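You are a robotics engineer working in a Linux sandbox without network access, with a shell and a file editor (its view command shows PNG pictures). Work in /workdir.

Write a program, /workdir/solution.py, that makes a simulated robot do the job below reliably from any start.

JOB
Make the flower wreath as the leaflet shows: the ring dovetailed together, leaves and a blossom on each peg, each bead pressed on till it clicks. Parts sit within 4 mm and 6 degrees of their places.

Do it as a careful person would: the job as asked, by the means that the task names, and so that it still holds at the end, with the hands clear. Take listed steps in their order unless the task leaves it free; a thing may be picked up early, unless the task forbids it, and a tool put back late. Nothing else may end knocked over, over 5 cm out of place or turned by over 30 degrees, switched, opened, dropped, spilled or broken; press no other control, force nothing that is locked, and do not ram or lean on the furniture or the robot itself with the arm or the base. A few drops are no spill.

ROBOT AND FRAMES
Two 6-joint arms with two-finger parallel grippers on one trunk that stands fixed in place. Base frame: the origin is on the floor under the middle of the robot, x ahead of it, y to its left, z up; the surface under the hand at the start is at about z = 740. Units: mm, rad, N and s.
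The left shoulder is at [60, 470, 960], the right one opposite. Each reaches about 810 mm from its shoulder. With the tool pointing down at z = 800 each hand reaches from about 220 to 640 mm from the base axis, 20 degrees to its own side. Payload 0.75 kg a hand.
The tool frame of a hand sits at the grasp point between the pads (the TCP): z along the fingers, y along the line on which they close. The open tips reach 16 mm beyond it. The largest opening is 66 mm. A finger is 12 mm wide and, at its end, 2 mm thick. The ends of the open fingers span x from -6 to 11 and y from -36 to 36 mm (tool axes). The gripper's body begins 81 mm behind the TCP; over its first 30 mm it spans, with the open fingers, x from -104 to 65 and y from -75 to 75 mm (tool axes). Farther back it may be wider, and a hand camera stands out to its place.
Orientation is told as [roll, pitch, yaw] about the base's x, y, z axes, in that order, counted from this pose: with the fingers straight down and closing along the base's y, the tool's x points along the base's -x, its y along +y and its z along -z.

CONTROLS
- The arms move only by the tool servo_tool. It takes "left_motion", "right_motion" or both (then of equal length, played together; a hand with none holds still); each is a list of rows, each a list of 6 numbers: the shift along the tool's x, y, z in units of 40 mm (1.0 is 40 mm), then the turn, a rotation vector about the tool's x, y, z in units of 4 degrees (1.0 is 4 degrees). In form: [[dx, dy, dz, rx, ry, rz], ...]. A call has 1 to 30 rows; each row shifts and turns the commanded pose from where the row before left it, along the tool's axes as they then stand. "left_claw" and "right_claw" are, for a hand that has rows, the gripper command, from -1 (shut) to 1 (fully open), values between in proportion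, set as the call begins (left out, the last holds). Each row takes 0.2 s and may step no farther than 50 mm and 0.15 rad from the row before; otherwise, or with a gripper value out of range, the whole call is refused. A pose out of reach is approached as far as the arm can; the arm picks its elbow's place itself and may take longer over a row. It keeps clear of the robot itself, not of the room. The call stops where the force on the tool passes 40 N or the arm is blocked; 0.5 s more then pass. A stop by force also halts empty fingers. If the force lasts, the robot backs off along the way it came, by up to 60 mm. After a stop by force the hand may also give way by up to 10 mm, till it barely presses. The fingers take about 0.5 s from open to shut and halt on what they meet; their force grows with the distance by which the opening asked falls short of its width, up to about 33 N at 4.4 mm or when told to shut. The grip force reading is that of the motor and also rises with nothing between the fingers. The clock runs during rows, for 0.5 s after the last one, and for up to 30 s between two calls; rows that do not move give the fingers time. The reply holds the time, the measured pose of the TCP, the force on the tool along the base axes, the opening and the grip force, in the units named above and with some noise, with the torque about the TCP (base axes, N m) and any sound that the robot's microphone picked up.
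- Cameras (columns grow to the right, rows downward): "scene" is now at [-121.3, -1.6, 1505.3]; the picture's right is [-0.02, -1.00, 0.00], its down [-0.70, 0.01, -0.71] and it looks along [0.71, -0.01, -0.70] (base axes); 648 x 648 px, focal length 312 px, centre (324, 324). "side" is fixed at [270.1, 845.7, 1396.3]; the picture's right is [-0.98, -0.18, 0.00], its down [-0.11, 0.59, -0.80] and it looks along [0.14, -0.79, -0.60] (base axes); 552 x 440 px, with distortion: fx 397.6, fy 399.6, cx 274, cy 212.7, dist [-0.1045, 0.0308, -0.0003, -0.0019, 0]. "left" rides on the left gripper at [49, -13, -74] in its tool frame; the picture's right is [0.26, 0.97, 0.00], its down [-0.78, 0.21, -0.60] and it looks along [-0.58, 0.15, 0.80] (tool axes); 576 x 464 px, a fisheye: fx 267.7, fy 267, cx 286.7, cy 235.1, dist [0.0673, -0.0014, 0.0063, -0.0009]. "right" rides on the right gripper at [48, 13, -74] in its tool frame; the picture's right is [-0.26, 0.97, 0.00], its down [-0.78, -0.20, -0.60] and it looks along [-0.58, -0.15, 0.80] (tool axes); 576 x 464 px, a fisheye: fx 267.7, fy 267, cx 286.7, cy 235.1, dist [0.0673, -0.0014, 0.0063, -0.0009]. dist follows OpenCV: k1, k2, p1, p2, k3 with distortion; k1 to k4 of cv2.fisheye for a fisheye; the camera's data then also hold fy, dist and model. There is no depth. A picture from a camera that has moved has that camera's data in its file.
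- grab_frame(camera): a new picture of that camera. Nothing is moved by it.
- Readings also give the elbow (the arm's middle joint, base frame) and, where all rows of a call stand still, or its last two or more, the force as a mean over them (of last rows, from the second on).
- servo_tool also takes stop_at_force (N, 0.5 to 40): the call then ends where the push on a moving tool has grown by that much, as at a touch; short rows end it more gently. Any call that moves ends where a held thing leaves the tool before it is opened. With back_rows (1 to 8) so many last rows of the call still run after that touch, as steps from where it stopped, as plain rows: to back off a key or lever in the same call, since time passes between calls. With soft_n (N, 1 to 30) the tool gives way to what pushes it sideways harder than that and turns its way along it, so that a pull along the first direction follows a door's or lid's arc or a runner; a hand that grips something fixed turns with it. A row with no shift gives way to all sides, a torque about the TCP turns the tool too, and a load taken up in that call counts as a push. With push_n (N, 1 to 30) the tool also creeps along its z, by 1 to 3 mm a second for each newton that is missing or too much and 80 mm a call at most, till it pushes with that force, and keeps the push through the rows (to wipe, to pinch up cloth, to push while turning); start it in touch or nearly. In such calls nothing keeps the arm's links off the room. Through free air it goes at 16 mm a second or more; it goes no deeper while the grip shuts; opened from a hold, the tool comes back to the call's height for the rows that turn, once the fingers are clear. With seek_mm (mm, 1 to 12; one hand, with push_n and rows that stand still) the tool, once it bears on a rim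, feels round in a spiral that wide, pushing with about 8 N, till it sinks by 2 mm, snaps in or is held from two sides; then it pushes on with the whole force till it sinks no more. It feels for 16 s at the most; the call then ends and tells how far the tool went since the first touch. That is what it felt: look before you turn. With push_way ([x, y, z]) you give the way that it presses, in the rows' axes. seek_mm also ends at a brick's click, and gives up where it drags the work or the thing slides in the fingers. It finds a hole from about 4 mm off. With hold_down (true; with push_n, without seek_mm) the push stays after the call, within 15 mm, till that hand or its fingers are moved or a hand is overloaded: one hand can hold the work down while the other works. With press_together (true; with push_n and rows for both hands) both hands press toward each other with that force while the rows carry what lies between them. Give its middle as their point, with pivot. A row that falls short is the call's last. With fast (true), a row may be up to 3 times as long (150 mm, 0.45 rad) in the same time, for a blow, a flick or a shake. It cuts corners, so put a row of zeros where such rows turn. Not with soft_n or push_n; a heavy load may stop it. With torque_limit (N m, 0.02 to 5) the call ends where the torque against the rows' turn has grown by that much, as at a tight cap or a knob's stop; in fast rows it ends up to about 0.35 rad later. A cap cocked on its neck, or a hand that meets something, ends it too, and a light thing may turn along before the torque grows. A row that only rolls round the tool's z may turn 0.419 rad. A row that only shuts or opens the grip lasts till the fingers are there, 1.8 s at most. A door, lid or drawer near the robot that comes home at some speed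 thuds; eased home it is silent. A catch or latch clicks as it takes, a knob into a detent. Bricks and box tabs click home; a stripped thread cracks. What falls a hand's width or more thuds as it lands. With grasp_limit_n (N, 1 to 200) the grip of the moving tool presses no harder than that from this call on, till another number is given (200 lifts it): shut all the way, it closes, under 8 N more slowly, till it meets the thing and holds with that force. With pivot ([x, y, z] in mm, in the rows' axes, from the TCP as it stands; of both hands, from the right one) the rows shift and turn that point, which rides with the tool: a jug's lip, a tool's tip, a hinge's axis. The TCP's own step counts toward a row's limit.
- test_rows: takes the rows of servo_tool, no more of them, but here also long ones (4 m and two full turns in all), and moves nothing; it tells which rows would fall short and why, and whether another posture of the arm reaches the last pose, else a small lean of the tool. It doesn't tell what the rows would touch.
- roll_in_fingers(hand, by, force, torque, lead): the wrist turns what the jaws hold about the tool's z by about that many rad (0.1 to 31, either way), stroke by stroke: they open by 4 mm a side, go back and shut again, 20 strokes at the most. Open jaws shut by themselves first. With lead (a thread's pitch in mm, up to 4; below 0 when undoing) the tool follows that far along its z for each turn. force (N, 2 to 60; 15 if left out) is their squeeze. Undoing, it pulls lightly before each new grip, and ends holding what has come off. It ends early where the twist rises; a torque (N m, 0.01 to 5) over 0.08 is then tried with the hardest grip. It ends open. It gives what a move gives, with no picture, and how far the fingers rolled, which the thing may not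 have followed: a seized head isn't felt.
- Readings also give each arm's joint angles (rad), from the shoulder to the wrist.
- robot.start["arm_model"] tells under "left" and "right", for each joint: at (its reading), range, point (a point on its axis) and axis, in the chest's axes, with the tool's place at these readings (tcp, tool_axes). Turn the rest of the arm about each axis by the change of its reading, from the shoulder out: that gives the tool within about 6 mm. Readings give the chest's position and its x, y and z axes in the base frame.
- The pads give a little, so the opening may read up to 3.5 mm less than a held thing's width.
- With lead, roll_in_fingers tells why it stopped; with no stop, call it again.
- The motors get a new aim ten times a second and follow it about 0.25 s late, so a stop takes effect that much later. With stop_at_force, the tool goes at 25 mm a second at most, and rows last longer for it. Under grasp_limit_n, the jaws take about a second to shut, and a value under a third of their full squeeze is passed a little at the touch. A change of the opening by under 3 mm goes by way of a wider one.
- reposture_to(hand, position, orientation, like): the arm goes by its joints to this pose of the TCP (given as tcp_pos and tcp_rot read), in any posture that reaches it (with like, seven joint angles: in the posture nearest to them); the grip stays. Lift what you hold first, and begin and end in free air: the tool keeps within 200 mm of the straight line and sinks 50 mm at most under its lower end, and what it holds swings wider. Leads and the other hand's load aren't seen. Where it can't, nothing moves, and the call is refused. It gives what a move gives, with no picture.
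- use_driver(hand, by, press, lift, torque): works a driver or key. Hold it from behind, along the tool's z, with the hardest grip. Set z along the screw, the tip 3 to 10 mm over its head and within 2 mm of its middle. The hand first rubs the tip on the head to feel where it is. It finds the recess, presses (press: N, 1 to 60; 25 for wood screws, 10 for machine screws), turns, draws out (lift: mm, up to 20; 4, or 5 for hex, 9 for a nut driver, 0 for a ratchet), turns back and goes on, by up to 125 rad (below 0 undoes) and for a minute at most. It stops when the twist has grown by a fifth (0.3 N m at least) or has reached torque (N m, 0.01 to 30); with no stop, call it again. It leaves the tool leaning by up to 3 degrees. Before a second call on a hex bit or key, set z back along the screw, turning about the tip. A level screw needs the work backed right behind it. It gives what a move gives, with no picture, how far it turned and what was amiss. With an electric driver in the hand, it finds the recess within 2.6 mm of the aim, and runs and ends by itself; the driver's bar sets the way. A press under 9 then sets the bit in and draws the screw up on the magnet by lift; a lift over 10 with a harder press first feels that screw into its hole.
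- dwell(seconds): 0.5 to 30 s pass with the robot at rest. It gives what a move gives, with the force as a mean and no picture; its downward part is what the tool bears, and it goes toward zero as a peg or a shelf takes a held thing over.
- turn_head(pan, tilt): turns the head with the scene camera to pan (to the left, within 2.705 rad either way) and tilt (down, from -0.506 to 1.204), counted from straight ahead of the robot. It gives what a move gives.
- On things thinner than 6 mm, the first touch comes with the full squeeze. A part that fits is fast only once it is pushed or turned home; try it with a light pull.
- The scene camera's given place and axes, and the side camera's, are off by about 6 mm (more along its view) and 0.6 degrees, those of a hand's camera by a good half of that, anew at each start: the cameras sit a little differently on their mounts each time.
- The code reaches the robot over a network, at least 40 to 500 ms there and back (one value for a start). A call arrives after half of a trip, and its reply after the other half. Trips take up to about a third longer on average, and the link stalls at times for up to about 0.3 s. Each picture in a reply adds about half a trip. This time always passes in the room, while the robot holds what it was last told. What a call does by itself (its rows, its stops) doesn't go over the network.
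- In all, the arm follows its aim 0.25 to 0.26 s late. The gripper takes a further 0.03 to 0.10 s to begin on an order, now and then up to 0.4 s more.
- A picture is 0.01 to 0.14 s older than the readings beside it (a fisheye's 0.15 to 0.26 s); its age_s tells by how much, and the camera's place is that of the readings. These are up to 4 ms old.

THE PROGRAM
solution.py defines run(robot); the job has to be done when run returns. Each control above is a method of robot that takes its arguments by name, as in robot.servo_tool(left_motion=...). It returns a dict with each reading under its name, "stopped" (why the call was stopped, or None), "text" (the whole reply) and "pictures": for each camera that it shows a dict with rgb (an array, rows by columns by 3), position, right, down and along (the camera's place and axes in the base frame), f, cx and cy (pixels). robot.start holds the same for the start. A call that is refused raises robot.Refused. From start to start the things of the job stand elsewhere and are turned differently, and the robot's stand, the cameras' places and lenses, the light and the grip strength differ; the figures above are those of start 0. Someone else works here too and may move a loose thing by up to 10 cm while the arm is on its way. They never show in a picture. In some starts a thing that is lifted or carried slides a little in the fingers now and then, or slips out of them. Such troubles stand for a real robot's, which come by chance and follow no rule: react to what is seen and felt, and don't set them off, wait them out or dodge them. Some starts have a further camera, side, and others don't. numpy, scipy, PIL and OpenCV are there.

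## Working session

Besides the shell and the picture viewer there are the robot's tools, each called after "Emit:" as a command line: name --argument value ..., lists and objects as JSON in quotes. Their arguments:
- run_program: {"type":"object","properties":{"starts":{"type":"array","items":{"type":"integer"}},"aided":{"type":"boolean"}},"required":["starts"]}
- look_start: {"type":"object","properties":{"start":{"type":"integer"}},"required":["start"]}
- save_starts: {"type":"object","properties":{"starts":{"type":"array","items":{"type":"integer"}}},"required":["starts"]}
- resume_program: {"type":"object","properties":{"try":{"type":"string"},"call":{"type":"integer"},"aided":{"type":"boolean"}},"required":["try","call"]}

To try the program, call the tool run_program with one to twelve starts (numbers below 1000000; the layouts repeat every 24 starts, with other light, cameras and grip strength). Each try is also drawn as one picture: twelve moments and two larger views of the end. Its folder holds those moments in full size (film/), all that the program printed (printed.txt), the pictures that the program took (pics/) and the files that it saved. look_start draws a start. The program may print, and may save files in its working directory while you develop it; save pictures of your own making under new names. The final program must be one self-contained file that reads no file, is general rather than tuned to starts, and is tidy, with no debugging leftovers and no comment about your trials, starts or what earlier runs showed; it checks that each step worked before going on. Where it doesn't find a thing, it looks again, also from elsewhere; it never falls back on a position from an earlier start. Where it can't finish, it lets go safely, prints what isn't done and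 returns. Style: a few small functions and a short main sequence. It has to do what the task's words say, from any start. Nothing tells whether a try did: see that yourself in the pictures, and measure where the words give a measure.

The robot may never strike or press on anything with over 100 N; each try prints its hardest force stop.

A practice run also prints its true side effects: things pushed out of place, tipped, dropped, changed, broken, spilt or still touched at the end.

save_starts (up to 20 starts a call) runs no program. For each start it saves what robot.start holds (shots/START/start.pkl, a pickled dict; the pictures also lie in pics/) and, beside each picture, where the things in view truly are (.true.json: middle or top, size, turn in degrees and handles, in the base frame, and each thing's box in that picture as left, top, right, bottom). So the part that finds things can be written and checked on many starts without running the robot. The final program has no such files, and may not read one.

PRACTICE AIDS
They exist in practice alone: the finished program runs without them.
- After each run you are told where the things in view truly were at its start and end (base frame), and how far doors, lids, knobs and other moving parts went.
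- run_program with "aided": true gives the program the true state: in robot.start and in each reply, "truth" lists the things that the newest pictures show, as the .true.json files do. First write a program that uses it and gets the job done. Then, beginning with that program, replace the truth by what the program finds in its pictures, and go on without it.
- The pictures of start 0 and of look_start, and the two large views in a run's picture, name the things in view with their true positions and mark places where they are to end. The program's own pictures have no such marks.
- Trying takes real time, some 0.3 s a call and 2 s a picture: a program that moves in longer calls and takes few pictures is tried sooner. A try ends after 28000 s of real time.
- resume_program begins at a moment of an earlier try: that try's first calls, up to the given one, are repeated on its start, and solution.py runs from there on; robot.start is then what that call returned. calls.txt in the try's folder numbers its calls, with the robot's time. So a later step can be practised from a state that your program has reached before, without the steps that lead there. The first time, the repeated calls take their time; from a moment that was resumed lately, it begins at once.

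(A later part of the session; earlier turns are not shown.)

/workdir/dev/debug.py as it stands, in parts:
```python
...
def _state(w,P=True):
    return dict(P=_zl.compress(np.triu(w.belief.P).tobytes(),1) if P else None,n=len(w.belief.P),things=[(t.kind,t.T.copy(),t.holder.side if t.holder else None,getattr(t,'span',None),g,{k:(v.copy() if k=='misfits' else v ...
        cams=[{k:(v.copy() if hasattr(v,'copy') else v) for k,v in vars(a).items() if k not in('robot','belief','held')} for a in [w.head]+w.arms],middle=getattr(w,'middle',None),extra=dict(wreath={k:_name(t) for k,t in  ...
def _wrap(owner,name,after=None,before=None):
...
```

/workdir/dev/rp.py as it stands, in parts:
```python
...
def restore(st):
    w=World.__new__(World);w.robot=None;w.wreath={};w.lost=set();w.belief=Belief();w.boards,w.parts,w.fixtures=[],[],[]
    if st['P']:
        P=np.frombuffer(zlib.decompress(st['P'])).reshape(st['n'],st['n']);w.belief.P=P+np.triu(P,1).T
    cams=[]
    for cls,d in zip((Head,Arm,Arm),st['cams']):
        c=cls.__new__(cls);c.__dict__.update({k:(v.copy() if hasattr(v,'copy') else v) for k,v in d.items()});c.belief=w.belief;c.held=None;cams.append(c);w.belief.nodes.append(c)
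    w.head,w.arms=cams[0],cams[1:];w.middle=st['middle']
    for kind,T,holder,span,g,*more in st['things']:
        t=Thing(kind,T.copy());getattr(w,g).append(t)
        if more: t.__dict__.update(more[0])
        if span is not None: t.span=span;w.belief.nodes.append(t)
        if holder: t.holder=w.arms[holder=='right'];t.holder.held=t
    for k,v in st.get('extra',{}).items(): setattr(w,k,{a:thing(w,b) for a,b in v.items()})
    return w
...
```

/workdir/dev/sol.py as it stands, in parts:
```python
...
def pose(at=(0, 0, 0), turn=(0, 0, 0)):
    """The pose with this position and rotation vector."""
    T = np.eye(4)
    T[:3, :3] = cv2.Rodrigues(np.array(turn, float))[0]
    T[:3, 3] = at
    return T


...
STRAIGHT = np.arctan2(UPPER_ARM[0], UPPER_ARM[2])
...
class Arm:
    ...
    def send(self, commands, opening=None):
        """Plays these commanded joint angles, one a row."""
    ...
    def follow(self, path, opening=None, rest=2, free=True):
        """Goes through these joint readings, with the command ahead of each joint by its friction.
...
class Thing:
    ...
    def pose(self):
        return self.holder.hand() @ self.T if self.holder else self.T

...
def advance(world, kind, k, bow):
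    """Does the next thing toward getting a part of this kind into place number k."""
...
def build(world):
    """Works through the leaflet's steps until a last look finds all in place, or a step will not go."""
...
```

Emit:
run_program --starts '[72,73,74,75,76,77,78,79,80,81,82,83]' --aided true

```text
start 72: the program crashed; ended at 1441 s after 903 calls; force stops 0; side effects: none; picture: runs/026_start72/film.png
truly, at the start (base frame, mm): bow segment middle [606.0, -137.0, 756.0], turned -94.0 degrees; ring segment middle [329.0, -119.0, 758.0], turned -81.0 degrees; leaf spray middle [618.0, -307.0, 762.0], turned -90.0 degrees; felt blossom middle [549.0, -501.0, 763.0], turned -67.0 degrees; ring segment middle [393.0, 422.0, 755.0], turned 101.0 degrees; leaf spray middle [538.0, -307.0, 762.0], turned -90.0 degrees; felt blossom middle [604.0, -420.0, 763.0], turned -44.0 degrees; ring segment middle [536.0, 281.0, 765.0], turned -167.0 degrees; leaf spray middle [458.0, -306.0, 762.0], turned -90.0 degrees; felt blossom middle [498.0, -420.0, 763.0], turned -21.0 degrees; ring segment middle [477.0, -111.0, 758.0], turned -59.0 degrees; leaf spray middle [378.0, -306.0, 762.0], turned -90.0 degrees; felt blossom middle [447.0, -499.0, 763.0], turned 2.0 degrees; ring segment middle [392.0, 114.0, 765.0], turned 50.0 degrees; leaf spray middle [400.0, 266.0, 762.0], turned 0.0 degrees; felt blossom middle [392.0, -419.0, 763.0], turned 25.0 degrees
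truly, at the end (base frame, mm): bow segment middle [551.0, -86.0, 756.0], turned -90.0 degrees; ring segment middle [494.0, -163.0, 758.0], turned -150.0 degrees; leaf spray middle [402.0, -166.0, 755.0], turned -30.0 degrees; felt blossom middle [497.0, -166.0, 760.0], turned 66.0 degrees; ring segment middle [361.0, -81.0, 758.0], turned 88.0 degrees; leaf spray middle [499.0, -166.0, 755.0], turned -150.0 degrees; felt blossom middle [404.0, 1.0, 760.0], turned 30.0 degrees; ring segment middle [410.0, -4.0, 758.0], turned 30.0 degrees; leaf spray middle [356.0, -82.0, 755.0], turned 89.0 degrees; felt blossom middle [358.0, -81.0, 760.0], turned -56.0 degrees; ring segment middle [500.0, -7.0, 758.0], turned -30.0 degrees; leaf spray middle [404.0, -1.0, 755.0], turned 29.0 degrees; felt blossom middle [402.0, -164.0, 760.0], turned 6.0 degrees; ring segment middle [403.0, -161.0, 758.0], turned 150.0 degrees; leaf spray middle [500.0, -2.0, 755.0], turned 150.0 degrees; felt blossom middle [500.0, -2.0, 760.0], turned -174.0 degrees
Traceback (most recent call last):
  File "solution.py", line 2165, in run
    _pk.dump(dict(snaps=_G['snaps'],moves=_G['moves'],npic=_G['pic']),open('log.pkl','wb'))
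    ~~~~~~~~^^^^^^^^^^^^^^^^^^^^^^^^^^^^^^^^^^^^^^^^^^^^^^^^^^^^^^^^^^^^^^^^^^^^^^^^^^^^^^^
_pickle.PicklingError: Can't pickle <class '<run_path>.Thing'>: import of module '<run_path>' failed

start 73: the program crashed; ended at 2305 s after 807 calls; force stops 0; side effects: none; picture: runs/026_start73/film.png
truly, at the start (base frame, mm): bow segment middle [478.0, 39.0, 756.0], turned -76.0 degrees; ring segment middle [494.0, 188.0, 763.0], turned 102.0 degrees; leaf spray middle [598.0, -174.0, 762.0], turned -92.0 degrees; felt blossom middle [522.0, -365.0, 763.0], turned -69.0 degrees; ring segment middle [511.0, 553.0, 755.0], turned -177.0 degrees; leaf spray middle [518.0, -171.0, 762.0], turned -92.0 degrees; felt blossom middle [580.0, -287.0, 763.0], turned -46.0 degrees; ring segment middle [400.0, 543.0, 762.0], turned 85.0 degrees; leaf spray middle [439.0, -167.0, 762.0], turned -92.0 degrees; felt blossom middle [474.0, -282.0, 763.0], turned -23.0 degrees; ring segment middle [581.0, 86.0, 758.0], turned -86.0 degrees; leaf spray middle [359.0, -164.0, 762.0], turned -92.0 degrees; felt blossom middle [420.0, -360.0, 763.0], turned 0.0 degrees; ring segment middle [351.0, 197.0, 764.0], turned -96.0 degrees; leaf spray middle [400.0, 416.0, 762.0], turned 0.0 degrees; felt blossom middle [368.0, -278.0, 763.0], turned 23.0 degrees
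truly, at the end (base frame, mm): bow segment middle [520.0, 114.0, 756.0], turned -50.0 degrees; ring segment middle [458.0, -38.0, 758.0], turned -170.0 degrees; leaf spray middle [598.0, -174.0, 762.0], turned -92.0 degrees; felt blossom middle [522.0, -365.0, 763.0], turned -69.0 degrees; ring segment middle [360.0, 84.0, 758.0], turned 71.0 degrees; leaf spray middle [518.0, -171.0, 762.0], turned -92.0 degrees; felt blossom middle [580.0, -287.0, 763.0], turned -46.0 degrees; ring segment middle [374.0, -6.0, 758.0], turned 130.0 degrees; leaf spray middle [439.0, -167.0, 762.0], turned -92.0 degrees; felt blossom middle [474.0, -282.0, 763.0], turned -23.0 degrees; ring segment middle [528.0, 19.0, 758.0], turned -109.0 degrees; leaf spray middle [359.0, -164.0, 762.0], turned -92.0 degrees; felt blossom middle [420.0, -360.0, 763.0], turned 0.0 degrees; ring segment middle [430.0, 140.0, 758.0], turned 11.0 degrees; leaf spray middle [400.0, 416.0, 762.0], turned 0.0 degrees; felt blossom middle [368.0, -278.0, 763.0], turned 23.0 degrees
Traceback (most recent call last):
  File "solution.py", line 2165, in run
    _pk.dump(dict(snaps=_G['snaps'],moves=_G['moves'],npic=_G['pic']),open('log.pkl','wb'))
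    ~~~~~~~~^^^^^^^^^^^^^^^^^^^^^^^^^^^^^^^^^^^^^^^^^^^^^^^^^^^^^^^^^^^^^^^^^^^^^^^^^^^^^^^
_pickle.PicklingError: Can't pickle <class '<run_path>.Thing'>: import of module '<run_path>' failed

start 74: the program crashed; ended at 1569 s after 853 calls; force stops 0; side effects: none; picture: runs/026_start74/film.png
truly, at the start (base frame, mm): bow segment middle [551.0, 63.0, 756.0], turned -8.0 degrees; ring segment middle [445.0, 146.0, 758.0], turned -91.0 degrees; leaf spray middle [598.0, -116.0, 762.0], turned -92.0 degrees; felt blossom middle [522.0, -307.0, 763.0], turned -69.0 degrees; ring segment middle [426.0, 251.0, 764.0], turned -5.0 degrees; leaf spray middle [518.0, -113.0, 762.0], turned -92.0 degrees; felt blossom middle [580.0, -229.0, 763.0], turned -46.0 degrees; ring segment middle [581.0, 178.0, 758.0], turned -174.0 degrees; leaf spray middle [438.0, -110.0, 762.0], turned -92.0 degrees; felt blossom middle [474.0, -224.0, 763.0], turned -23.0 degrees; ring segment middle [334.0, 74.0, 758.0], turned -90.0 degrees; leaf spray middle [358.0, -106.0, 762.0], turned -92.0 degrees; felt blossom middle [420.0, -302.0, 763.0], turned 0.0 degrees; ring segment middle [470.0, 610.0, 755.0], turned -168.0 degrees; leaf spray middle [400.0, 466.0, 762.0], turned 0.0 degrees; felt blossom middle [368.0, -220.0, 763.0], turned 23.0 degrees
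truly, at the end (base frame, mm): bow segment middle [549.0, 98.0, 756.0], turned -90.0 degrees; ring segment middle [497.0, 177.0, 758.0], turned -29.0 degrees; leaf spray middle [498.0, 17.0, 755.0], turned -147.0 degrees; felt blossom middle [498.0, 15.0, 760.0], turned -148.0 degrees; ring segment middle [358.0, 100.0, 758.0], turned 90.0 degrees; leaf spray middle [354.0, 97.0, 755.0], turned -90.0 degrees; felt blossom middle [400.0, 183.0, 760.0], turned 30.0 degrees; ring segment middle [402.0, 20.0, 758.0], turned 150.0 degrees; leaf spray middle [401.0, 181.0, 755.0], turned 31.0 degrees; felt blossom middle [355.0, 97.0, 760.0], turned -125.0 degrees; ring segment middle [493.0, 20.0, 758.0], turned -148.0 degrees; leaf spray middle [402.0, 14.0, 755.0], turned -30.0 degrees; felt blossom middle [403.0, 13.0, 760.0], turned -137.0 degrees; ring segment middle [406.0, 179.0, 758.0], turned 31.0 degrees; leaf spray middle [497.0, 183.0, 755.0], turned -28.0 degrees; felt blossom middle [499.0, 182.0, 760.0], turned -102.0 degrees
Traceback (most recent call last):
  File "solution.py", line 2165, in run
    _pk.dump(dict(snaps=_G['snaps'],moves=_G['moves'],npic=_G['pic']),open('log.pkl','wb'))
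    ~~~~~~~~^^^^^^^^^^^^^^^^^^^^^^^^^^^^^^^^^^^^^^^^^^^^^^^^^^^^^^^^^^^^^^^^^^^^^^^^^^^^^^^
_pickle.PicklingError: Can't pickle <class '<run_path>.Thing'>: import of module '<run_path>' failed

start 75: the program crashed; ended at 1212 s after 624 calls; force stops 4, the hardest at 43 N; side effects: none; picture: runs/026_start75/film.png
truly, at the start (base frame, mm): bow segment middle [457.0, -40.0, 756.0], turned -3.0 degrees; ring segment middle [565.0, 16.0, 758.0], turned -93.0 degrees; leaf spray middle [583.0, -235.0, 762.0], turned -90.0 degrees; felt blossom middle [517.0, -430.0, 763.0], turned -67.0 degrees; ring segment middle [595.0, 174.0, 765.0], turned -22.0 degrees; leaf spray middle [503.0, -235.0, 762.0], turned -90.0 degrees; felt blossom middle [571.0, -349.0, 763.0], turned -44.0 degrees; ring segment middle [634.0, 480.0, 761.0], turned 7.0 degrees; leaf spray middle [424.0, -236.0, 762.0], turned -90.0 degrees; felt blossom middle [465.0, -349.0, 763.0], turned -21.0 degrees; ring segment middle [427.0, 176.0, 765.0], turned -143.0 degrees; leaf spray middle [344.0, -237.0, 762.0], turned -90.0 degrees; felt blossom middle [415.0, -429.0, 763.0], turned 2.0 degrees; ring segment middle [409.0, 278.0, 765.0], turned 0.0 degrees; leaf spray middle [400.0, 366.0, 762.0], turned 0.0 degrees; felt blossom middle [358.0, -350.0, 763.0], turned 25.0 degrees
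truly, at the end (base frame, mm): bow segment middle [476.0, -94.0, 756.0], turned -159.0 degrees; ring segment middle [397.0, -200.0, 771.0], turned -16.0 degrees; leaf spray middle [408.0, 91.0, 755.0], turned -160.0 degrees; felt blossom middle [535.0, -14.0, 746.0], turned 118.0 degrees; ring segment middle [501.0, 69.0, 758.0], turned -39.0 degrees; leaf spray middle [383.0, -74.0, 755.0], turned -40.0 degrees; felt blossom middle [569.0, -350.0, 763.0], turned -44.0 degrees; ring segment middle [412.0, 87.0, 758.0], turned 20.0 degrees; leaf spray middle [348.0, 16.0, 755.0], turned 83.0 degrees; felt blossom middle [463.0, -349.0, 763.0], turned -21.0 degrees; ring segment middle [385.0, -68.0, 758.0], turned 140.0 degrees; leaf spray middle [396.0, -195.0, 767.0], turned 156.0 degrees; felt blossom middle [412.0, -429.0, 763.0], turned 2.0 degrees; ring segment middle [354.0, 18.0, 758.0], turned 82.0 degrees; leaf spray middle [501.0, 74.0, 755.0], turned 141.0 degrees; felt blossom middle [396.0, -193.0, 771.0], turned -32.0 degrees
Traceback (most recent call last):
  File "solution.py", line 2165, in run
    _pk.dump(dict(snaps=_G['snaps'],moves=_G['moves'],npic=_G['pic']),open('log.pkl','wb'))
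    ~~~~~~~~^^^^^^^^^^^^^^^^^^^^^^^^^^^^^^^^^^^^^^^^^^^^^^^^^^^^^^^^^^^^^^^^^^^^^^^^^^^^^^^
_pickle.PicklingError: Can't pickle <class '<run_path>.Thing'>: import of module '<run_path>' failed

start 76: the program crashed; ended at 1215 s after 793 calls; force stops 0; side effects: none; picture: runs/026_start76/film.png
truly, at the start (base frame, mm): bow segment middle [559.0, -52.0, 756.0], turned -106.0 degrees; ring segment middle [418.0, -113.0, 758.0], turned -37.0 degrees; leaf spray middle [553.0, -258.0, 762.0], turned -90.0 degrees; felt blossom middle [486.0, -453.0, 763.0], turned -67.0 degrees; ring segment middle [515.0, 228.0, 765.0], turned 0.0 degrees; leaf spray middle [473.0, -259.0, 762.0], turned -90.0 degrees; felt blossom middle [540.0, -372.0, 763.0], turned -44.0 degrees; ring segment middle [633.0, 322.0, 762.0], turned -157.0 degrees; leaf spray middle [393.0, -259.0, 762.0], turned -90.0 degrees; felt blossom middle [434.0, -372.0, 763.0], turned -21.0 degrees; ring segment middle [339.0, 482.0, 755.0], turned -107.0 degrees; leaf spray middle [313.0, -260.0, 762.0], turned -90.0 degrees; felt blossom middle [384.0, -453.0, 763.0], turned 2.0 degrees; ring segment middle [421.0, 44.0, 758.0], turned 92.0 degrees; leaf spray middle [350.0, 316.0, 762.0], turned 0.0 degrees; felt blossom middle [328.0, -373.0, 763.0], turned 25.0 degrees
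truly, at the end (base frame, mm): bow segment middle [494.0, -34.0, 756.0], turned -89.0 degrees; ring segment middle [439.0, -113.0, 758.0], turned -148.0 degrees; leaf spray middle [444.0, -116.0, 755.0], turned 32.0 degrees; felt blossom middle [445.0, -116.0, 760.0], turned -76.0 degrees; ring segment middle [441.0, 46.0, 758.0], turned -29.0 degrees; leaf spray middle [299.0, -35.0, 755.0], turned -89.0 degrees; felt blossom middle [347.0, 48.0, 760.0], turned -112.0 degrees; ring segment middle [304.0, -33.0, 758.0], turned 91.0 degrees; leaf spray middle [346.0, 49.0, 755.0], turned 32.0 degrees; felt blossom middle [300.0, -36.0, 760.0], turned -125.0 degrees; ring segment middle [350.0, 46.0, 758.0], turned 32.0 degrees; leaf spray middle [348.0, -118.0, 755.0], turned 151.0 degrees; felt blossom middle [350.0, -116.0, 760.0], turned -68.0 degrees; ring segment middle [349.0, -112.0, 758.0], turned 151.0 degrees; leaf spray middle [441.0, 51.0, 755.0], turned 152.0 degrees; felt blossom middle [442.0, 49.0, 760.0], turned -173.0 degrees
Traceback (most recent call last):
  File "solution.py", line 2165, in run
    _pk.dump(dict(snaps=_G['snaps'],moves=_G['moves'],npic=_G['pic']),open('log.pkl','wb'))
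    ~~~~~~~~^^^^^^^^^^^^^^^^^^^^^^^^^^^^^^^^^^^^^^^^^^^^^^^^^^^^^^^^^^^^^^^^^^^^^^^^^^^^^^^
_pickle.PicklingError: Can't pickle <class '<run_path>.Thing'>: import of module '<run_path>' failed

start 77: the program crashed; ended at 1386 s after 837 calls; force stops 0; side effects: none; picture: runs/026_start77/film.png
truly, at the start (base frame, mm): bow segment middle [527.0, 49.0, 756.0], turned 26.0 degrees; ring segment middle [551.0, 256.0, 765.0], turned -89.0 degrees; leaf spray middle [593.0, -181.0, 762.0], turned -86.0 degrees; felt blossom middle [537.0, -380.0, 763.0], turned -63.0 degrees; ring segment middle [552.0, 561.0, 755.0], turned -172.0 degrees; leaf spray middle [513.0, -186.0, 762.0], turned -86.0 degrees; felt blossom middle [587.0, -296.0, 763.0], turned -40.0 degrees; ring segment middle [559.0, 382.0, 765.0], turned -179.0 degrees; leaf spray middle [434.0, -191.0, 762.0], turned -86.0 degrees; felt blossom middle [481.0, -302.0, 763.0], turned -17.0 degrees; ring segment middle [418.0, 195.0, 763.0], turned 9.0 degrees; leaf spray middle [354.0, -196.0, 762.0], turned -86.0 degrees; felt blossom middle [436.0, -385.0, 763.0], turned 6.0 degrees; ring segment middle [690.0, 380.0, 755.0], turned 115.0 degrees; leaf spray middle [400.0, 416.0, 762.0], turned 0.0 degrees; felt blossom middle [375.0, -309.0, 763.0], turned 29.0 degrees
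truly, at the end (base frame, mm): bow segment middle [529.0, 116.0, 756.0], turned -51.0 degrees; ring segment middle [533.0, 21.0, 758.0], turned -112.0 degrees; leaf spray middle [538.0, 22.0, 755.0], turned -112.0 degrees; felt blossom middle [536.0, 21.0, 760.0], turned 104.0 degrees; ring segment middle [367.0, 90.0, 758.0], turned 68.0 degrees; leaf spray middle [362.0, 89.0, 755.0], turned -112.0 degrees; felt blossom middle [360.0, 90.0, 760.0], turned 68.0 degrees; ring segment middle [377.0, 1.0, 758.0], turned 129.0 degrees; leaf spray middle [375.0, -4.0, 755.0], turned 129.0 degrees; felt blossom middle [376.0, -5.0, 760.0], turned -159.0 degrees; ring segment middle [439.0, 145.0, 758.0], turned 9.0 degrees; leaf spray middle [464.0, -37.0, 755.0], turned 9.0 degrees; felt blossom middle [464.0, -39.0, 760.0], turned -172.0 degrees; ring segment middle [460.0, -33.0, 758.0], turned -171.0 degrees; leaf spray middle [436.0, 149.0, 755.0], turned -170.0 degrees; felt blossom middle [435.0, 149.0, 760.0], turned 81.0 degrees
Traceback (most recent call last):
  File "solution.py", line 2165, in run
    _pk.dump(dict(snaps=_G['snaps'],moves=_G['moves'],npic=_G['pic']),open('log.pkl','wb'))
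    ~~~~~~~~^^^^^^^^^^^^^^^^^^^^^^^^^^^^^^^^^^^^^^^^^^^^^^^^^^^^^^^^^^^^^^^^^^^^^^^^^^^^^^^
_pickle.PicklingError: Can't pickle <class '<run_path>.Thing'>: import of module '<run_path>' failed

start 78: the program crashed; ended at 1755 s after 864 calls; force stops 1, the hardest at 40 N; side effects: none; picture: runs/026_start78/film.png
truly, at the start (base frame, mm): bow segment middle [365.0, 23.0, 756.0], turned -16.0 degrees; ring segment middle [495.0, 176.0, 758.0], turned 176.0 degrees; leaf spray middle [583.0, -112.0, 762.0], turned -90.0 degrees; felt blossom middle [515.0, -306.0, 763.0], turned -67.0 degrees; ring segment middle [585.0, 436.0, 765.0], turned -35.0 degrees; leaf spray middle [503.0, -112.0, 762.0], turned -90.0 degrees; felt blossom middle [570.0, -225.0, 763.0], turned -44.0 degrees; ring segment middle [455.0, 307.0, 765.0], turned -99.0 degrees; leaf spray middle [423.0, -112.0, 762.0], turned -90.0 degrees; felt blossom middle [464.0, -225.0, 763.0], turned -21.0 degrees; ring segment middle [357.0, 223.0, 762.0], turned -69.0 degrees; leaf spray middle [343.0, -112.0, 762.0], turned -90.0 degrees; felt blossom middle [413.0, -305.0, 763.0], turned 2.0 degrees; ring segment middle [611.0, 629.0, 755.0], turned 48.0 degrees; leaf spray middle [400.0, 466.0, 762.0], turned 0.0 degrees; felt blossom middle [357.0, -226.0, 763.0], turned 25.0 degrees
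truly, at the end (base frame, mm): bow segment middle [553.0, 95.0, 756.0], turned -88.0 degrees; ring segment middle [406.0, 17.0, 758.0], turned 151.0 degrees; leaf spray middle [502.0, 12.0, 755.0], turned -149.0 degrees; felt blossom middle [503.0, 11.0, 760.0], turned -149.0 degrees; ring segment middle [362.0, 97.0, 758.0], turned 91.0 degrees; leaf spray middle [357.0, 94.0, 755.0], turned -89.0 degrees; felt blossom middle [405.0, 177.0, 760.0], turned -113.0 degrees; ring segment middle [498.0, 16.0, 758.0], turned -149.0 degrees; leaf spray middle [404.0, 177.0, 755.0], turned 31.0 degrees; felt blossom middle [358.0, 95.0, 760.0], turned -53.0 degrees; ring segment middle [499.0, 173.0, 758.0], turned -29.0 degrees; leaf spray middle [407.0, 11.0, 755.0], turned -29.0 degrees; felt blossom middle [407.0, 10.0, 760.0], turned -138.0 degrees; ring segment middle [409.0, 174.0, 758.0], turned 30.0 degrees; leaf spray middle [499.0, 179.0, 755.0], turned -30.0 degrees; felt blossom middle [498.0, 181.0, 760.0], turned 42.0 degrees
Traceback (most recent call last):
  File "solution.py", line 2165, in run
    _pk.dump(dict(snaps=_G['snaps'],moves=_G['moves'],npic=_G['pic']),open('log.pkl','wb'))
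    ~~~~~~~~^^^^^^^^^^^^^^^^^^^^^^^^^^^^^^^^^^^^^^^^^^^^^^^^^^^^^^^^^^^^^^^^^^^^^^^^^^^^^^^
_pickle.PicklingError: Can't pickle <class '<run_path>.Thing'>: import of module '<run_path>' failed

start 79: the program crashed; ended at 1239 s after 721 calls; force stops 0; side effects: none; picture: runs/026_start79/film.png
truly, at the start (base frame, mm): bow segment middle [503.0, -95.0, 756.0], turned 162.0 degrees; ring segment middle [687.0, 279.0, 755.0], turned 83.0 degrees; leaf spray middle [617.0, -315.0, 762.0], turned -91.0 degrees; felt blossom middle [547.0, -508.0, 763.0], turned -68.0 degrees; ring segment middle [561.0, 100.0, 765.0], turned -66.0 degrees; leaf spray middle [537.0, -314.0, 762.0], turned -91.0 degrees; felt blossom middle [602.0, -428.0, 763.0], turned -45.0 degrees; ring segment middle [556.0, 214.0, 765.0], turned -172.0 degrees; leaf spray middle [457.0, -313.0, 762.0], turned -91.0 degrees; felt blossom middle [496.0, -426.0, 763.0], turned -22.0 degrees; ring segment middle [368.0, -21.0, 758.0], turned -93.0 degrees; leaf spray middle [377.0, -312.0, 762.0], turned -91.0 degrees; felt blossom middle [445.0, -506.0, 763.0], turned 1.0 degrees; ring segment middle [357.0, 124.0, 765.0], turned 95.0 degrees; leaf spray middle [400.0, 266.0, 762.0], turned 0.0 degrees; felt blossom middle [390.0, -425.0, 763.0], turned 24.0 degrees
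truly, at the end (base frame, mm): bow segment middle [547.0, -101.0, 756.0], turned -97.0 degrees; ring segment middle [481.0, -170.0, 758.0], turned -159.0 degrees; leaf spray middle [390.0, -158.0, 755.0], turned -38.0 degrees; felt blossom middle [484.0, -172.0, 760.0], turned 57.0 degrees; ring segment middle [417.0, 1.0, 758.0], turned 21.0 degrees; leaf spray middle [485.0, -174.0, 755.0], turned 21.0 degrees; felt blossom middle [412.0, 6.0, 760.0], turned 21.0 degrees; ring segment middle [359.0, -68.0, 758.0], turned 82.0 degrees; leaf spray middle [354.0, -70.0, 755.0], turned -97.0 degrees; felt blossom middle [352.0, -70.0, 760.0], turned 83.0 degrees; ring segment middle [391.0, -153.0, 758.0], turned 141.0 degrees; leaf spray middle [413.0, 5.0, 755.0], turned 21.0 degrees; felt blossom middle [390.0, -156.0, 760.0], turned -3.0 degrees; ring segment middle [506.0, -15.0, 758.0], turned -39.0 degrees; leaf spray middle [507.0, -10.0, 755.0], turned 141.0 degrees; felt blossom middle [507.0, -11.0, 760.0], turned 177.0 degrees
Traceback (most recent call last):
  File "solution.py", line 2165, in run
    _pk.dump(dict(snaps=_G['snaps'],moves=_G['moves'],npic=_G['pic']),open('log.pkl','wb'))
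    ~~~~~~~~^^^^^^^^^^^^^^^^^^^^^^^^^^^^^^^^^^^^^^^^^^^^^^^^^^^^^^^^^^^^^^^^^^^^^^^^^^^^^^^
_pickle.PicklingError: Can't pickle <class '<run_path>.Thing'>: import of module '<run_path>' failed

start 80: the program crashed; ended at 1419 s after 859 calls; force stops 0; side effects: none; picture: runs/026_start80/film.png
truly, at the start (base frame, mm): bow segment middle [432.0, -103.0, 756.0], turned -118.0 degrees; ring segment middle [575.0, 88.0, 762.0], turned -172.0 degrees; leaf spray middle [645.0, -276.0, 762.0], turned -86.0 degrees; felt blossom middle [592.0, -475.0, 763.0], turned -63.0 degrees; ring segment middle [448.0, 12.0, 758.0], turned -5.0 degrees; leaf spray middle [566.0, -282.0, 762.0], turned -86.0 degrees; felt blossom middle [640.0, -391.0, 763.0], turned -40.0 degrees; ring segment middle [737.0, 315.0, 762.0], turned -176.0 degrees; leaf spray middle [486.0, -288.0, 762.0], turned -86.0 degrees; felt blossom middle [535.0, -398.0, 763.0], turned -17.0 degrees; ring segment middle [405.0, 132.0, 765.0], turned 6.0 degrees; leaf spray middle [406.0, -294.0, 762.0], turned -86.0 degrees; felt blossom middle [490.0, -482.0, 763.0], turned 6.0 degrees; ring segment middle [614.0, 219.0, 765.0], turned -150.0 degrees; leaf spray middle [450.0, 316.0, 762.0], turned 0.0 degrees; felt blossom middle [429.0, -406.0, 763.0], turned 29.0 degrees
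truly, at the end (base frame, mm): bow segment middle [519.0, -129.0, 756.0], turned -169.0 degrees; ring segment middle [433.0, -89.0, 758.0], turned 131.0 degrees; leaf spray middle [574.0, 31.0, 755.0], turned 131.0 degrees; felt blossom middle [430.0, -95.0, 760.0], turned 131.0 degrees; ring segment middle [573.0, 26.0, 758.0], turned -48.0 degrees; leaf spray middle [431.0, -93.0, 755.0], turned -49.0 degrees; felt blossom middle [576.0, 31.0, 760.0], turned -121.0 degrees; ring segment middle [588.0, -63.0, 758.0], turned -109.0 degrees; leaf spray middle [413.0, 0.0, 755.0], turned 70.0 degrees; felt blossom middle [486.0, 64.0, 760.0], turned -62.0 degrees; ring segment middle [488.0, 58.0, 758.0], turned 11.0 degrees; leaf spray middle [593.0, -62.0, 755.0], turned 71.0 degrees; felt blossom middle [413.0, 0.0, 760.0], turned -145.0 degrees; ring segment middle [418.0, 1.0, 758.0], turned 71.0 degrees; leaf spray middle [484.0, 62.0, 755.0], turned -170.0 degrees; felt blossom middle [595.0, -61.0, 760.0], turned -37.0 degrees
Traceback (most recent call last):
  File "solution.py", line 2165, in run
    _pk.dump(dict(snaps=_G['snaps'],moves=_G['moves'],npic=_G['pic']),open('log.pkl','wb'))
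    ~~~~~~~~^^^^^^^^^^^^^^^^^^^^^^^^^^^^^^^^^^^^^^^^^^^^^^^^^^^^^^^^^^^^^^^^^^^^^^^^^^^^^^^
_pickle.PicklingError: Can't pickle <class '<run_path>.Thing'>: import of module '<run_path>' failed

start 81: the program crashed; ended at 1367 s after 897 calls; force stops 0; side effects: none; picture: runs/026_start81/film.png
truly, at the start (base frame, mm): bow segment middle [367.0, -4.0, 756.0], turned -91.0 degrees; ring segment middle [606.0, 173.0, 765.0], turned 54.0 degrees; leaf spray middle [608.0, -212.0, 762.0], turned -88.0 degrees; felt blossom middle [547.0, -409.0, 763.0], turned -65.0 degrees; ring segment middle [506.0, 508.0, 760.0], turned 66.0 degrees; leaf spray middle [528.0, -215.0, 762.0], turned -88.0 degrees; felt blossom middle [599.0, -326.0, 763.0], turned -42.0 degrees; ring segment middle [673.0, 405.0, 762.0], turned 70.0 degrees; leaf spray middle [448.0, -218.0, 762.0], turned -88.0 degrees; felt blossom middle [493.0, -330.0, 763.0], turned -19.0 degrees; ring segment middle [530.0, 6.0, 758.0], turned 101.0 degrees; leaf spray middle [368.0, -222.0, 762.0], turned -88.0 degrees; felt blossom middle [445.0, -412.0, 763.0], turned 4.0 degrees; ring segment middle [368.0, 159.0, 765.0], turned 56.0 degrees; leaf spray middle [400.0, 366.0, 762.0], turned 0.0 degrees; felt blossom middle [387.0, -334.0, 763.0], turned 27.0 degrees
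truly, at the end (base frame, mm): bow segment middle [509.0, 81.0, 756.0], turned -34.0 degrees; ring segment middle [415.0, 82.0, 758.0], turned 25.0 degrees; leaf spray middle [546.0, -6.0, 755.0], turned -95.0 degrees; felt blossom middle [547.0, -5.0, 760.0], turned -23.0 degrees; ring segment middle [361.0, 10.0, 758.0], turned 85.0 degrees; leaf spray middle [492.0, -84.0, 755.0], turned -155.0 degrees; felt blossom middle [354.0, 7.0, 760.0], turned 85.0 degrees; ring segment middle [487.0, -81.0, 758.0], turned -155.0 degrees; leaf spray middle [356.0, 8.0, 755.0], turned 85.0 degrees; felt blossom middle [395.0, -77.0, 760.0], turned 74.0 degrees; ring segment middle [398.0, -72.0, 758.0], turned 146.0 degrees; leaf spray middle [397.0, -77.0, 755.0], turned -34.0 degrees; felt blossom middle [492.0, -86.0, 760.0], turned -155.0 degrees; ring segment middle [541.0, -8.0, 758.0], turned -95.0 degrees; leaf spray middle [410.0, 85.0, 755.0], turned -156.0 degrees; felt blossom middle [412.0, 84.0, 760.0], turned -119.0 degrees
Traceback (most recent call last):
  File "solution.py", line 2165, in run
    _pk.dump(dict(snaps=_G['snaps'],moves=_G['moves'],npic=_G['pic']),open('log.pkl','wb'))
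    ~~~~~~~~^^^^^^^^^^^^^^^^^^^^^^^^^^^^^^^^^^^^^^^^^^^^^^^^^^^^^^^^^^^^^^^^^^^^^^^^^^^^^^^
_pickle.PicklingError: Can't pickle <class '<run_path>.Thing'>: import of module '<run_path>' failed

start 82: the program crashed; ended at 2304 s after 770 calls; force stops 0; side effects: none; picture: runs/026_start82/film.png
truly, at the start (base frame, mm): bow segment middle [468.0, -12.0, 756.0], turned -43.0 degrees; ring segment middle [616.0, 152.0, 764.0], turned -79.0 degrees; leaf spray middle [617.0, -213.0, 762.0], turned -91.0 degrees; felt blossom middle [545.0, -406.0, 763.0], turned -68.0 degrees; ring segment middle [565.0, 278.0, 765.0], turned 0.0 degrees; leaf spray middle [537.0, -211.0, 762.0], turned -91.0 degrees; felt blossom middle [601.0, -326.0, 763.0], turned -45.0 degrees; ring segment middle [565.0, 358.0, 765.0], turned 0.0 degrees; leaf spray middle [457.0, -210.0, 762.0], turned -91.0 degrees; felt blossom middle [495.0, -324.0, 763.0], turned -22.0 degrees; ring segment middle [498.0, 138.0, 762.0], turned 162.0 degrees; leaf spray middle [377.0, -209.0, 762.0], turned -91.0 degrees; felt blossom middle [443.0, -403.0, 763.0], turned 1.0 degrees; ring segment middle [370.0, 241.0, 765.0], turned 90.0 degrees; leaf spray middle [400.0, 366.0, 762.0], turned 0.0 degrees; felt blossom middle [389.0, -322.0, 763.0], turned 24.0 degrees
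truly, at the end (base frame, mm): bow segment middle [493.0, -84.0, 756.0], turned -151.0 degrees; ring segment middle [536.0, 1.0, 758.0], turned -90.0 degrees; leaf spray middle [617.0, -213.0, 762.0], turned -91.0 degrees; felt blossom middle [545.0, -406.0, 763.0], turned -68.0 degrees; ring segment middle [565.0, 278.0, 765.0], turned 0.0 degrees; leaf spray middle [537.0, -211.0, 762.0], turned -91.0 degrees; felt blossom middle [601.0, -326.0, 763.0], turned -45.0 degrees; ring segment middle [565.0, 358.0, 765.0], turned 0.0 degrees; leaf spray middle [457.0, -210.0, 762.0], turned -91.0 degrees; felt blossom middle [495.0, -324.0, 763.0], turned -22.0 degrees; ring segment middle [452.0, 263.0, 765.0], turned -120.0 degrees; leaf spray middle [377.0, -209.0, 762.0], turned -91.0 degrees; felt blossom middle [443.0, -403.0, 763.0], turned 1.0 degrees; ring segment middle [370.0, 241.0, 765.0], turned 90.0 degrees; leaf spray middle [400.0, 366.0, 762.0], turned 0.0 degrees; felt blossom middle [389.0, -322.0, 763.0], turned 24.0 degrees
Traceback (most recent call last):
  File "solution.py", line 2165, in run
    _pk.dump(dict(snaps=_G['snaps'],moves=_G['moves'],npic=_G['pic']),open('log.pkl','wb'))
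    ~~~~~~~~^^^^^^^^^^^^^^^^^^^^^^^^^^^^^^^^^^^^^^^^^^^^^^^^^^^^^^^^^^^^^^^^^^^^^^^^^^^^^^^
_pickle.PicklingError: Can't pickle <class '<run_path>.Thing'>: import of module '<run_path>' failed

start 83: the program crashed; ended at 1470 s after 967 calls; force stops 0; side effects: none; picture: runs/026_start83/film.png
truly, at the start (base frame, mm): bow segment middle [403.0, 1.0, 756.0], turned -96.0 degrees; ring segment middle [546.0, 17.0, 758.0], turned 37.0 degrees; leaf spray middle [598.0, -223.0, 762.0], turned -88.0 degrees; felt blossom middle [536.0, -419.0, 763.0], turned -65.0 degrees; ring segment middle [693.0, 303.0, 760.0], turned -118.0 degrees; leaf spray middle [518.0, -226.0, 762.0], turned -88.0 degrees; felt blossom middle [588.0, -337.0, 763.0], turned -42.0 degrees; ring segment middle [577.0, 302.0, 765.0], turned 90.0 degrees; leaf spray middle [438.0, -228.0, 762.0], turned -88.0 degrees; felt blossom middle [482.0, -340.0, 763.0], turned -19.0 degrees; ring segment middle [409.0, 198.0, 765.0], turned 0.0 degrees; leaf spray middle [358.0, -231.0, 762.0], turned -88.0 degrees; felt blossom middle [434.0, -422.0, 763.0], turned 4.0 degrees; ring segment middle [418.0, 293.0, 765.0], turned -170.0 degrees; leaf spray middle [400.0, 366.0, 762.0], turned 0.0 degrees; felt blossom middle [376.0, -344.0, 763.0], turned 27.0 degrees
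truly, at the end (base frame, mm): bow segment middle [508.0, 61.0, 756.0], turned -23.0 degrees; ring segment middle [425.0, -109.0, 758.0], turned 157.0 degrees; leaf spray middle [560.0, -18.0, 755.0], turned 91.0 degrees; felt blossom middle [559.0, -17.0, 760.0], turned 56.0 degrees; ring segment middle [516.0, -102.0, 758.0], turned -145.0 degrees; leaf spray middle [425.0, -114.0, 755.0], turned -24.0 degrees; felt blossom middle [367.0, -38.0, 760.0], turned 96.0 degrees; ring segment middle [373.0, -34.0, 758.0], turned 96.0 degrees; leaf spray middle [369.0, -38.0, 755.0], turned 95.0 degrees; felt blossom middle [424.0, -114.0, 760.0], turned 84.0 degrees; ring segment middle [556.0, -21.0, 758.0], turned -84.0 degrees; leaf spray middle [521.0, -105.0, 755.0], turned 34.0 degrees; felt blossom middle [522.0, -105.0, 760.0], turned -73.0 degrees; ring segment middle [413.0, 46.0, 758.0], turned 35.0 degrees; leaf spray middle [409.0, 49.0, 755.0], turned -148.0 degrees; felt blossom middle [410.0, 48.0, 760.0], turned -110.0 degrees
Traceback (most recent call last):
  File "solution.py", line 2165, in run
    _pk.dump(dict(snaps=_G['snaps'],moves=_G['moves'],npic=_G['pic']),open('log.pkl','wb'))
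    ~~~~~~~~^^^^^^^^^^^^^^^^^^^^^^^^^^^^^^^^^^^^^^^^^^^^^^^^^^^^^^^^^^^^^^^^^^^^^^^^^^^^^^^
_pickle.PicklingError: Can't pickle <class '<run_path>.Thing'>: import of module '<run_path>' failed
```

```bash
cd /workdir; sed -i "s/if k not in('robot','belief','held')/if k not in('robot','belief','held','last_held')/" dev/debug.py; sed -i 's/c.held=None;/c.held=c.last_held=None;/' dev/rp.py; cat > dev/ov.sh <<'E'
#!/bin/bash
for d in $(ls -d /workdir/runs/$(printf %03d $1)_start* | sort -V); do echo "== ${d##*start}"; grep "TROUBLE\|Error\|END\|FINAL .\|Not done\|STRAIGHT\|STRIKE\|TIPPED" $d/log.txt | sed 's/the \(left\|right\) arm stopped: stopped in row [0-9]* ([a-z]* hand)://; s/; the commanded pose[^[]*/ /; s/TROUBLE *//; s/, .follow., .send.//; s/.build., .advance., //' | tr -d "'" | cut -c1-130 | head -${2:-16}; done
E
chmod +x dev/ov.sh; dev/ov.sh 26
```

```text
== 72
 983 the bead lies otherwise than planned [handle, grasp, confirm]
1265 the bead does not show where it was [handle, set_down, let_go, expect, miss]
1441 END calls 903 pics 189 cpu 111
== 73
 522 the segment does not show where it was [handle, dovetail, let_go, expect, miss]
 540 the segment does not show where it was [handle, grasp, confirm, expect, miss]
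 567 the segment does not show where it was [handle, grasp, confirm, expect, miss]
1079 the segment does not show where it was [handle, grasp, confirm, expect, miss]
1166 the segment does not show where it was [handle, grasp, confirm, expect, miss]
1450 the segment does not show where it was [handle, grasp, confirm, expect, miss]
1478 the segment does not show where it was [handle, grasp, confirm, expect, miss]
1910 the segment does not show where it was [handle, grasp, confirm, expect, miss]
1938 the segment does not show where it was [handle, grasp, confirm, expect, miss]
2005 the segment does not show where it was [handle, grasp, confirm, expect, miss]
2033 the segment does not show where it was [handle, grasp, confirm, expect, miss]
2275 the segment does not show where it was [handle, grasp, confirm, expect, miss]
timeError: time cap
2304 END calls 807 pics 232 cpu 176
== 74
 938 the held thing left the tool [thread, hover, travel]
1033 TIPPED pu1 (463.6 -150.0 750.1 y52.9 t0.2) False
1167 the held thing left the tool [advance, handle, glide]
1448 the bead lies otherwise than planned [advance, lay_down, handle, grasp, confirm]
1569 END calls 853 pics 180 cpu 109
== 75
 862 the right arm does not reach [handle, thread, settle, line_up, glide]
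 894 the force on the tool passed its limit at 40 N (the read [set_down, sink, glide]
 920 the force on the tool passed its limit at 43 N (the read [set_down, sink, glide]
 929 the force on the tool passed its limit at 40 N (the read [recover, set_down, glide]
1020 the force on the tool passed its limit at 40 N (the read [lay_down, handle, grasp, grip, send]
1072 STRAIGHTEN bl0
1076 the blue lies otherwise than planned [advance, straighten, handle, grasp, confirm]
1081 STRAIGHTEN bl0
1086 the blue does not show where it was [handle, grasp, confirm, expect, miss]
1095 STRAIGHTEN bl1
1104 the blue does not show where it was [handle, grasp, confirm, expect, miss]
1114 STRAIGHTEN bl1
1119 the blue does not show where it was [handle, grasp, confirm, expect, miss]
1128 STRAIGHTEN bl1
1136 the blue does not show where it was [handle, grasp, confirm, expect, miss]
1146 STRAIGHTEN bl1
== 76
1214 FINAL pu4 0.6 -0.1 3;
1214 END calls 793 pics 167 cpu 78
== 77
 481 the segment does not show where it was [handle, grasp, confirm, expect, miss]
 914 the held thing left the tool [advance, handle, glide]
1063 the held thing left the tool [advance, handle, glide]
1386 END calls 837 pics 183 cpu 95
== 78
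 471 the held thing left the tool [dovetail, hover, travel]
1304 the force on the tool passed its limit at 40 N (the read [advance, handle, glide]
1755 END calls 864 pics 179 cpu 94
== 79
 346 the segment lies otherwise than planned [advance, lay_down, handle, grasp, confirm]
1238 END calls 721 pics 160 cpu 81
== 80
1418 END calls 859 pics 177 cpu 93
== 81
 512 the held thing left the tool [advance, handle, glide]
 982 the blue is held so that its place is out of reach [handle, thread, hover]
1244 the bead lies otherwise than planned [advance, lay_down, handle, grasp, confirm]
1367 END calls 897 pics 186 cpu 92
== 82
 784 the segment does not show where it was [handle, set_down, let_go, expect, miss]
1305 the segment does not show where it was [handle, grasp, confirm, expect, miss]
1844 the segment does not show where it was [handle, grasp, confirm, expect, miss]
timeError: time cap
2304 END calls 770 pics 265 cpu 194
== 83
 730 the held thing left the tool [thread, hover, travel]
1196 STRIKE le2 (556.8 -15.1 753.3 y-89.4 t0.2)
1196 STRAIGHTEN le2
1196 no hand can get at a leaf [straighten, handle, grasp]
1200 STRAIGHTEN le2
1200 no hand can get at a leaf [straighten, handle, grasp]
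1203 STRAIGHTEN le2
1203 no hand can get at a leaf [straighten, handle, grasp]
1206 STRAIGHTEN le2
1206 no hand can get at a leaf [straighten, handle, grasp]
Not done: the leaf at place 5, counted round the ring from the bow.
1470 FINAL le1 0.2 0.3 2; le5 0.6 0.2 5; bl5 0.6 -0.0 4;
1470 END calls 967 pics 195 cpu 97
```

```bash
cd /workdir && awk '$1>=470 && $1<=640' runs/026_start73/log.txt | cut -c1-150 | head -64; echo; head -24 runs/026_start82/log.txt | cut -c1-170;  grep "PICK\|PUT\|STEP\|GATHER\|gathered\|NEW\|SEEK" runs/026_start82/log.txt | head -40 | cut -c1-150
```

```text
 476  look#56 l be0 bo0 ma0 se0 se2 se3 se4 0.2s
 478  look#57 l bo0 ma0 se0 se2 se3 se4 0.3s
 481  line_up n 2 off 0.21 1.8 [0. 0.]
 483  sink n 1 off 0.66 0.0
 483  look#58 l bo0 ma0 se0 se2 se3 se4 0.3s
 483    rel [-0.5 -0.7 9.1|3.4 0.5 -0.1] [-2.9 2.3 10.0|-4.5 0.5 -0.6] j3 1.31
 485  look#59 l bo0 ma0 se0 se2 se3 se4 0.2s
 485    rel [-0.2 -1.2 15.1|0.5 0.2 -0.0] [-2.5 3.4 20.7|-7.4 0.2 -0.4] j3 1.26
 494  line_up n 7 off 0.35 -0.1 [-0.7  0.2]
 497  sink n 2 off 1.30 0.2
 497  look#60 l bo0 ma0 se0 se2 se3 se4 0.3s
 497    rel [-1.2 0.1 10.8|4.3 0.4 0.6] [-2.8 3.0 9.9|-3.5 0.4 -0.1] j3 1.25
 499  look#61 l bo0 ma0 se0 se2 se4 0.3s
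 499    rel [-0.4 -1.0 15.2|0.2 -0.2 0.2] [-2.7 3.3 21.3|-7.7 -0.2 -0.5] j3 1.19
 502  line_up n 2 off 0.19 0.5 [0. 0.]
 504  sink n 1 off 1.19 0.1
 504  look#62 l bo0 ma0 se0 se2 se4 0.3s
 504    rel [-0.3 -1.4 6.3|0.8 -1.5 -0.0] [-2.9 0.8 11.3|-3.1 -1.5 -0.7] j3 1.20
 508  line_up n 3 off 0.42 0.6 [-0.4  0.7]
 510  sink n 1 off 0.60 -0.5
 510  look#63 l bo0 ma0 se0 se2 se4 0.3s
 510    rel [1.8 -1.3 2.8|-1.3 -0.9 0.9] [-0.5 -0.5 4.9|-1.3 -0.9 0.6] j3 1.25
 510  ENGAGED
 515  sink n 3 off 1.90 1.9
 519  grip 52.0 -> 52.1
 522  look#64 l be0 bo0 ma0 se0 se2 se3 MISS se4 0.4s
 522 TROUBLE the segment does not show where it was ['handle', 'dovetail', 'let_go', 'expect', 'miss']
 526 SEEK se4 (355.5 79.7 745.2 y160.1 t0.9)
 526 GATHER {'segment'}
 532 NEW se4(513.1 -23.4 740.5 y-45.6 t0.8)
 532  look#65 l be1 be2 bo0 le1 ma0 se0 se1 se2 se3 se4 tr0 tr1 0.7s
 532 gathered, lacking set()
 532 PICK call 279 se4 left cost 23.2 w6 (513.1 -23.4 740.5 y-45.6 t0.8) lean 37 at [ 0.   0.  17.5] to (502.0 370.0 750.0 y-60.0 t0.0)
 540  look#66 l bl0 bo0 le0 le1 le2 le3 ma0 se0 se1 se3 tr1 MISS se4 0.5s
 540 TROUBLE the segment does not show where it was ['handle', 'grasp', 'confirm', 'expect', 'miss']
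 544 SEEK se4 (512.6 -23.0 740.3 y-45.7 t0.8)
 544 GATHER {'segment'}
 547 NEW se4(409.2 -40.4 744.0 y-111.6 t1.4)
 547  look#67 l bo0 le0 le1 le2 le3 ma0 se0 se1 se3 se4 tr1 1.0s
 547 gathered, lacking set()
 547 PICK call 286 se4 left cost 21.2 w6 (409.2 -40.4 744.0 y-111.6 t1.4) lean 21 at [ 0.   0.  16.9] to (480.0 260.0 750.0 y-30.0 t0.0)
 567  look#68 l bl0 bo0 le0 le1 le2 ma0 pi0 se0 se1 se2 se3 tr1 MISS se4 0.5s
 567 TROUBLE the segment does not show where it was ['handle', 'grasp', 'confirm', 'expect', 'miss']
 572 SEEK se4 (409.2 -40.1 744.0 y-111.6 t1.4)
 572 GATHER {'segment'}
 588  look#69 l bo0 le0 le1 le2 le3 ma0 se0 se1 se2 se3 tr1 1.0s
 607  look#70 l be0 bl0 bo0 le0 le2 ma0 se0 se1 se3 tr1 0.8s
 626  look#71 l bo0 le0 le1 le2 le3 ma0 se0 se1 se2 se3 tr1 1.1s

   0 fingers False [-2.6 0.1 -7.5|-0.1 -0.1 0.0]
   0 fingers False [0.7 -1.2 -6.6|-0.2 0.1 -0.1]
   9 survey (484.0 16.0 740.0 y0.0 t0.0)
  15 fingers True [0.8 -1.1 -6.5|-0.2 0.0 -0.2]
  15  look#2 r bl0 bl1 bo0 le0 le1 le2 le3 pi0 pu0 pu1 tr1 1.7s
  22  look#3 r bl0 bl1 pi0 pu0 pu1 tr1 0.9s
  27  look#4 r bl1 le2 pu1 tr1 1.0s
  38  look#5 r bl1 bo0 le0 le1 le2 pi0 pu0 pu1 tr1 1.2s
  52  look#6 r bo0 le0 le1 le2 ma0 0.9s
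  64  look#7 r bo0 ma0 tr0 0.8s
  79 fingers False [-2.6 0.1 -7.5|-0.1 -0.1 0.0]
  82 fingers True [-2.7 0.2 -7.6|-0.0 -0.0 0.1]
  82  look#9 l be0 be1 be2 bo0 ma0 tr0 0.9s
  88  look#10 l be0 be3 le4 tr0 1.1s
  93  look#11 l be1 tr0 0.6s
 103  look#12 l be1 be4 bo0 le4 ma0 se0 tr0 1.0s
 107  look#13 l be1 bo0 le1 le2 ma0 se0 tr0 tr1 0.8s
 112  look#14 l bl0 bo0 le0 le3 ma0 se0 tr1 0.7s
 112 GATHER {'segment'}
 128  look#16 l be1 tr0 0.6s
 133  look#17 l be0 ma0 se0 tr0 0.6s
 142  look#18 l be0 be1 be3 le4 se0 se1 se2 tr0 0.9s
 149  look#19 l bo0 ma0 se0 tr0 0.7s
 154  look#20 l bo0 le0 le3 ma0 se0 se3 se4 tr0 0.8s
 112 GATHER {'segment'}
 154 gathered, lacking set()
 154 STEP bow 0
 154 SEEK se2 (564.8 278.8 749.6 y90.0 t2.0)
 154 GATHER {'segment'}
 402 gathered, lacking {'segment'}
 402 SEEK se1 (565.0 359.3 749.6 y89.9 t0.4)
 402 GATHER {'segment'}
 646 gathered, lacking {'segment'}
 646 PICK call 207 bo0 right cost 3.0 w42 (463.4 -17.6 742.6 y46.5 t0.4) lean 21 at [ -6.9 -35.6   3.9] to (493.0 -82.1 743.0 y-60.0 t0.0)
 688 PUT bo0 (493.1 -82.4 743.0 y-60.0 t0.0)
 688 STEP segment 1
 688 PICK call 228 se0 left cost 7.9 w42 (622.0 151.9 748.5 y11.0 t5.7) lean 32 at [-1.7 18.1  4.5] to (540.7 -0.2 743.0 y-0.0 t0.0)
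 706 NEW se3(565.2 278.7 749.6 y90.2 t1.2)
 738 PUT se0 (541.6 -2.0 741.8 y-0.2 t2.9) 0[0.0 0.5 -1.1|0.6 -2.9 0.6]
 738 STEP segment 2
 738 PICK call 262 se2 left cost 1.0 w42 (500.0 129.8 745.9 y-108.0 t9.5) lean 8 at [0.  0.  3.5] to (458.0 260.0 750.0 y-30.0 t0.0)
 789 SEEK se3 (565.0 278.6 749.2 y90.3 t1.0)
 789 GATHER {'segment'}
1026 gathered, lacking {'segment'}
1026 SEEK se1 (367.2 234.3 750.2 y179.9 t0.9)
1026 GATHER {'segment'}
1293 gathered, lacking {'segment'}
1293 PICK call 443 se1 left cost 2.9 w42 (459.3 257.7 749.9 y-30.1 t0.4) lean 21 at [ -6.9 -35.6   3.9] to (494.9 79.8 743.0 y59.7 t0.0)
1310 SEEK se1 (459.3 257.7 749.9 y-30.1 t0.4)
1310 GATHER {'segment'}
1480 NEW se1(459.2 257.9 749.3 y-30.1 t0.4)
1561 gathered, lacking {'segment'}
1561 SEEK se1 (459.2 257.9 749.3 y-30.1 t0.4)
1561 GATHER {'segment'}
1739 NEW se1(459.3 257.6 750.2 y-29.7 t0.6)
1820 gathered, lacking {'segment'}
1820 SEEK be4 (516.7 359.1 758.4 y-0.1 t0.2)
1820 GATHER {'bead', 'segment'}
1836 NEW se2(565.8 277.5 749.7 y90.5 t1.0) be4(303.9 466.6 747.0 y-0.0 t0.0)
1836 gathered, lacking {'segment'}
1836 PICK call 621 se2 left cost 6.1 w42 (565.8 277.5 749.7 y90.5 t1.0) lean 22 at [0.  0.  3.9] to (495.2 79.8 743.0 y59.7 t0.0)
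1848 SEEK se1 (459.1 257.4 749.8 y-30.0 t0.3)
1848 GATHER {'segment'}
2109 gathered, lacking {'segment'}
```

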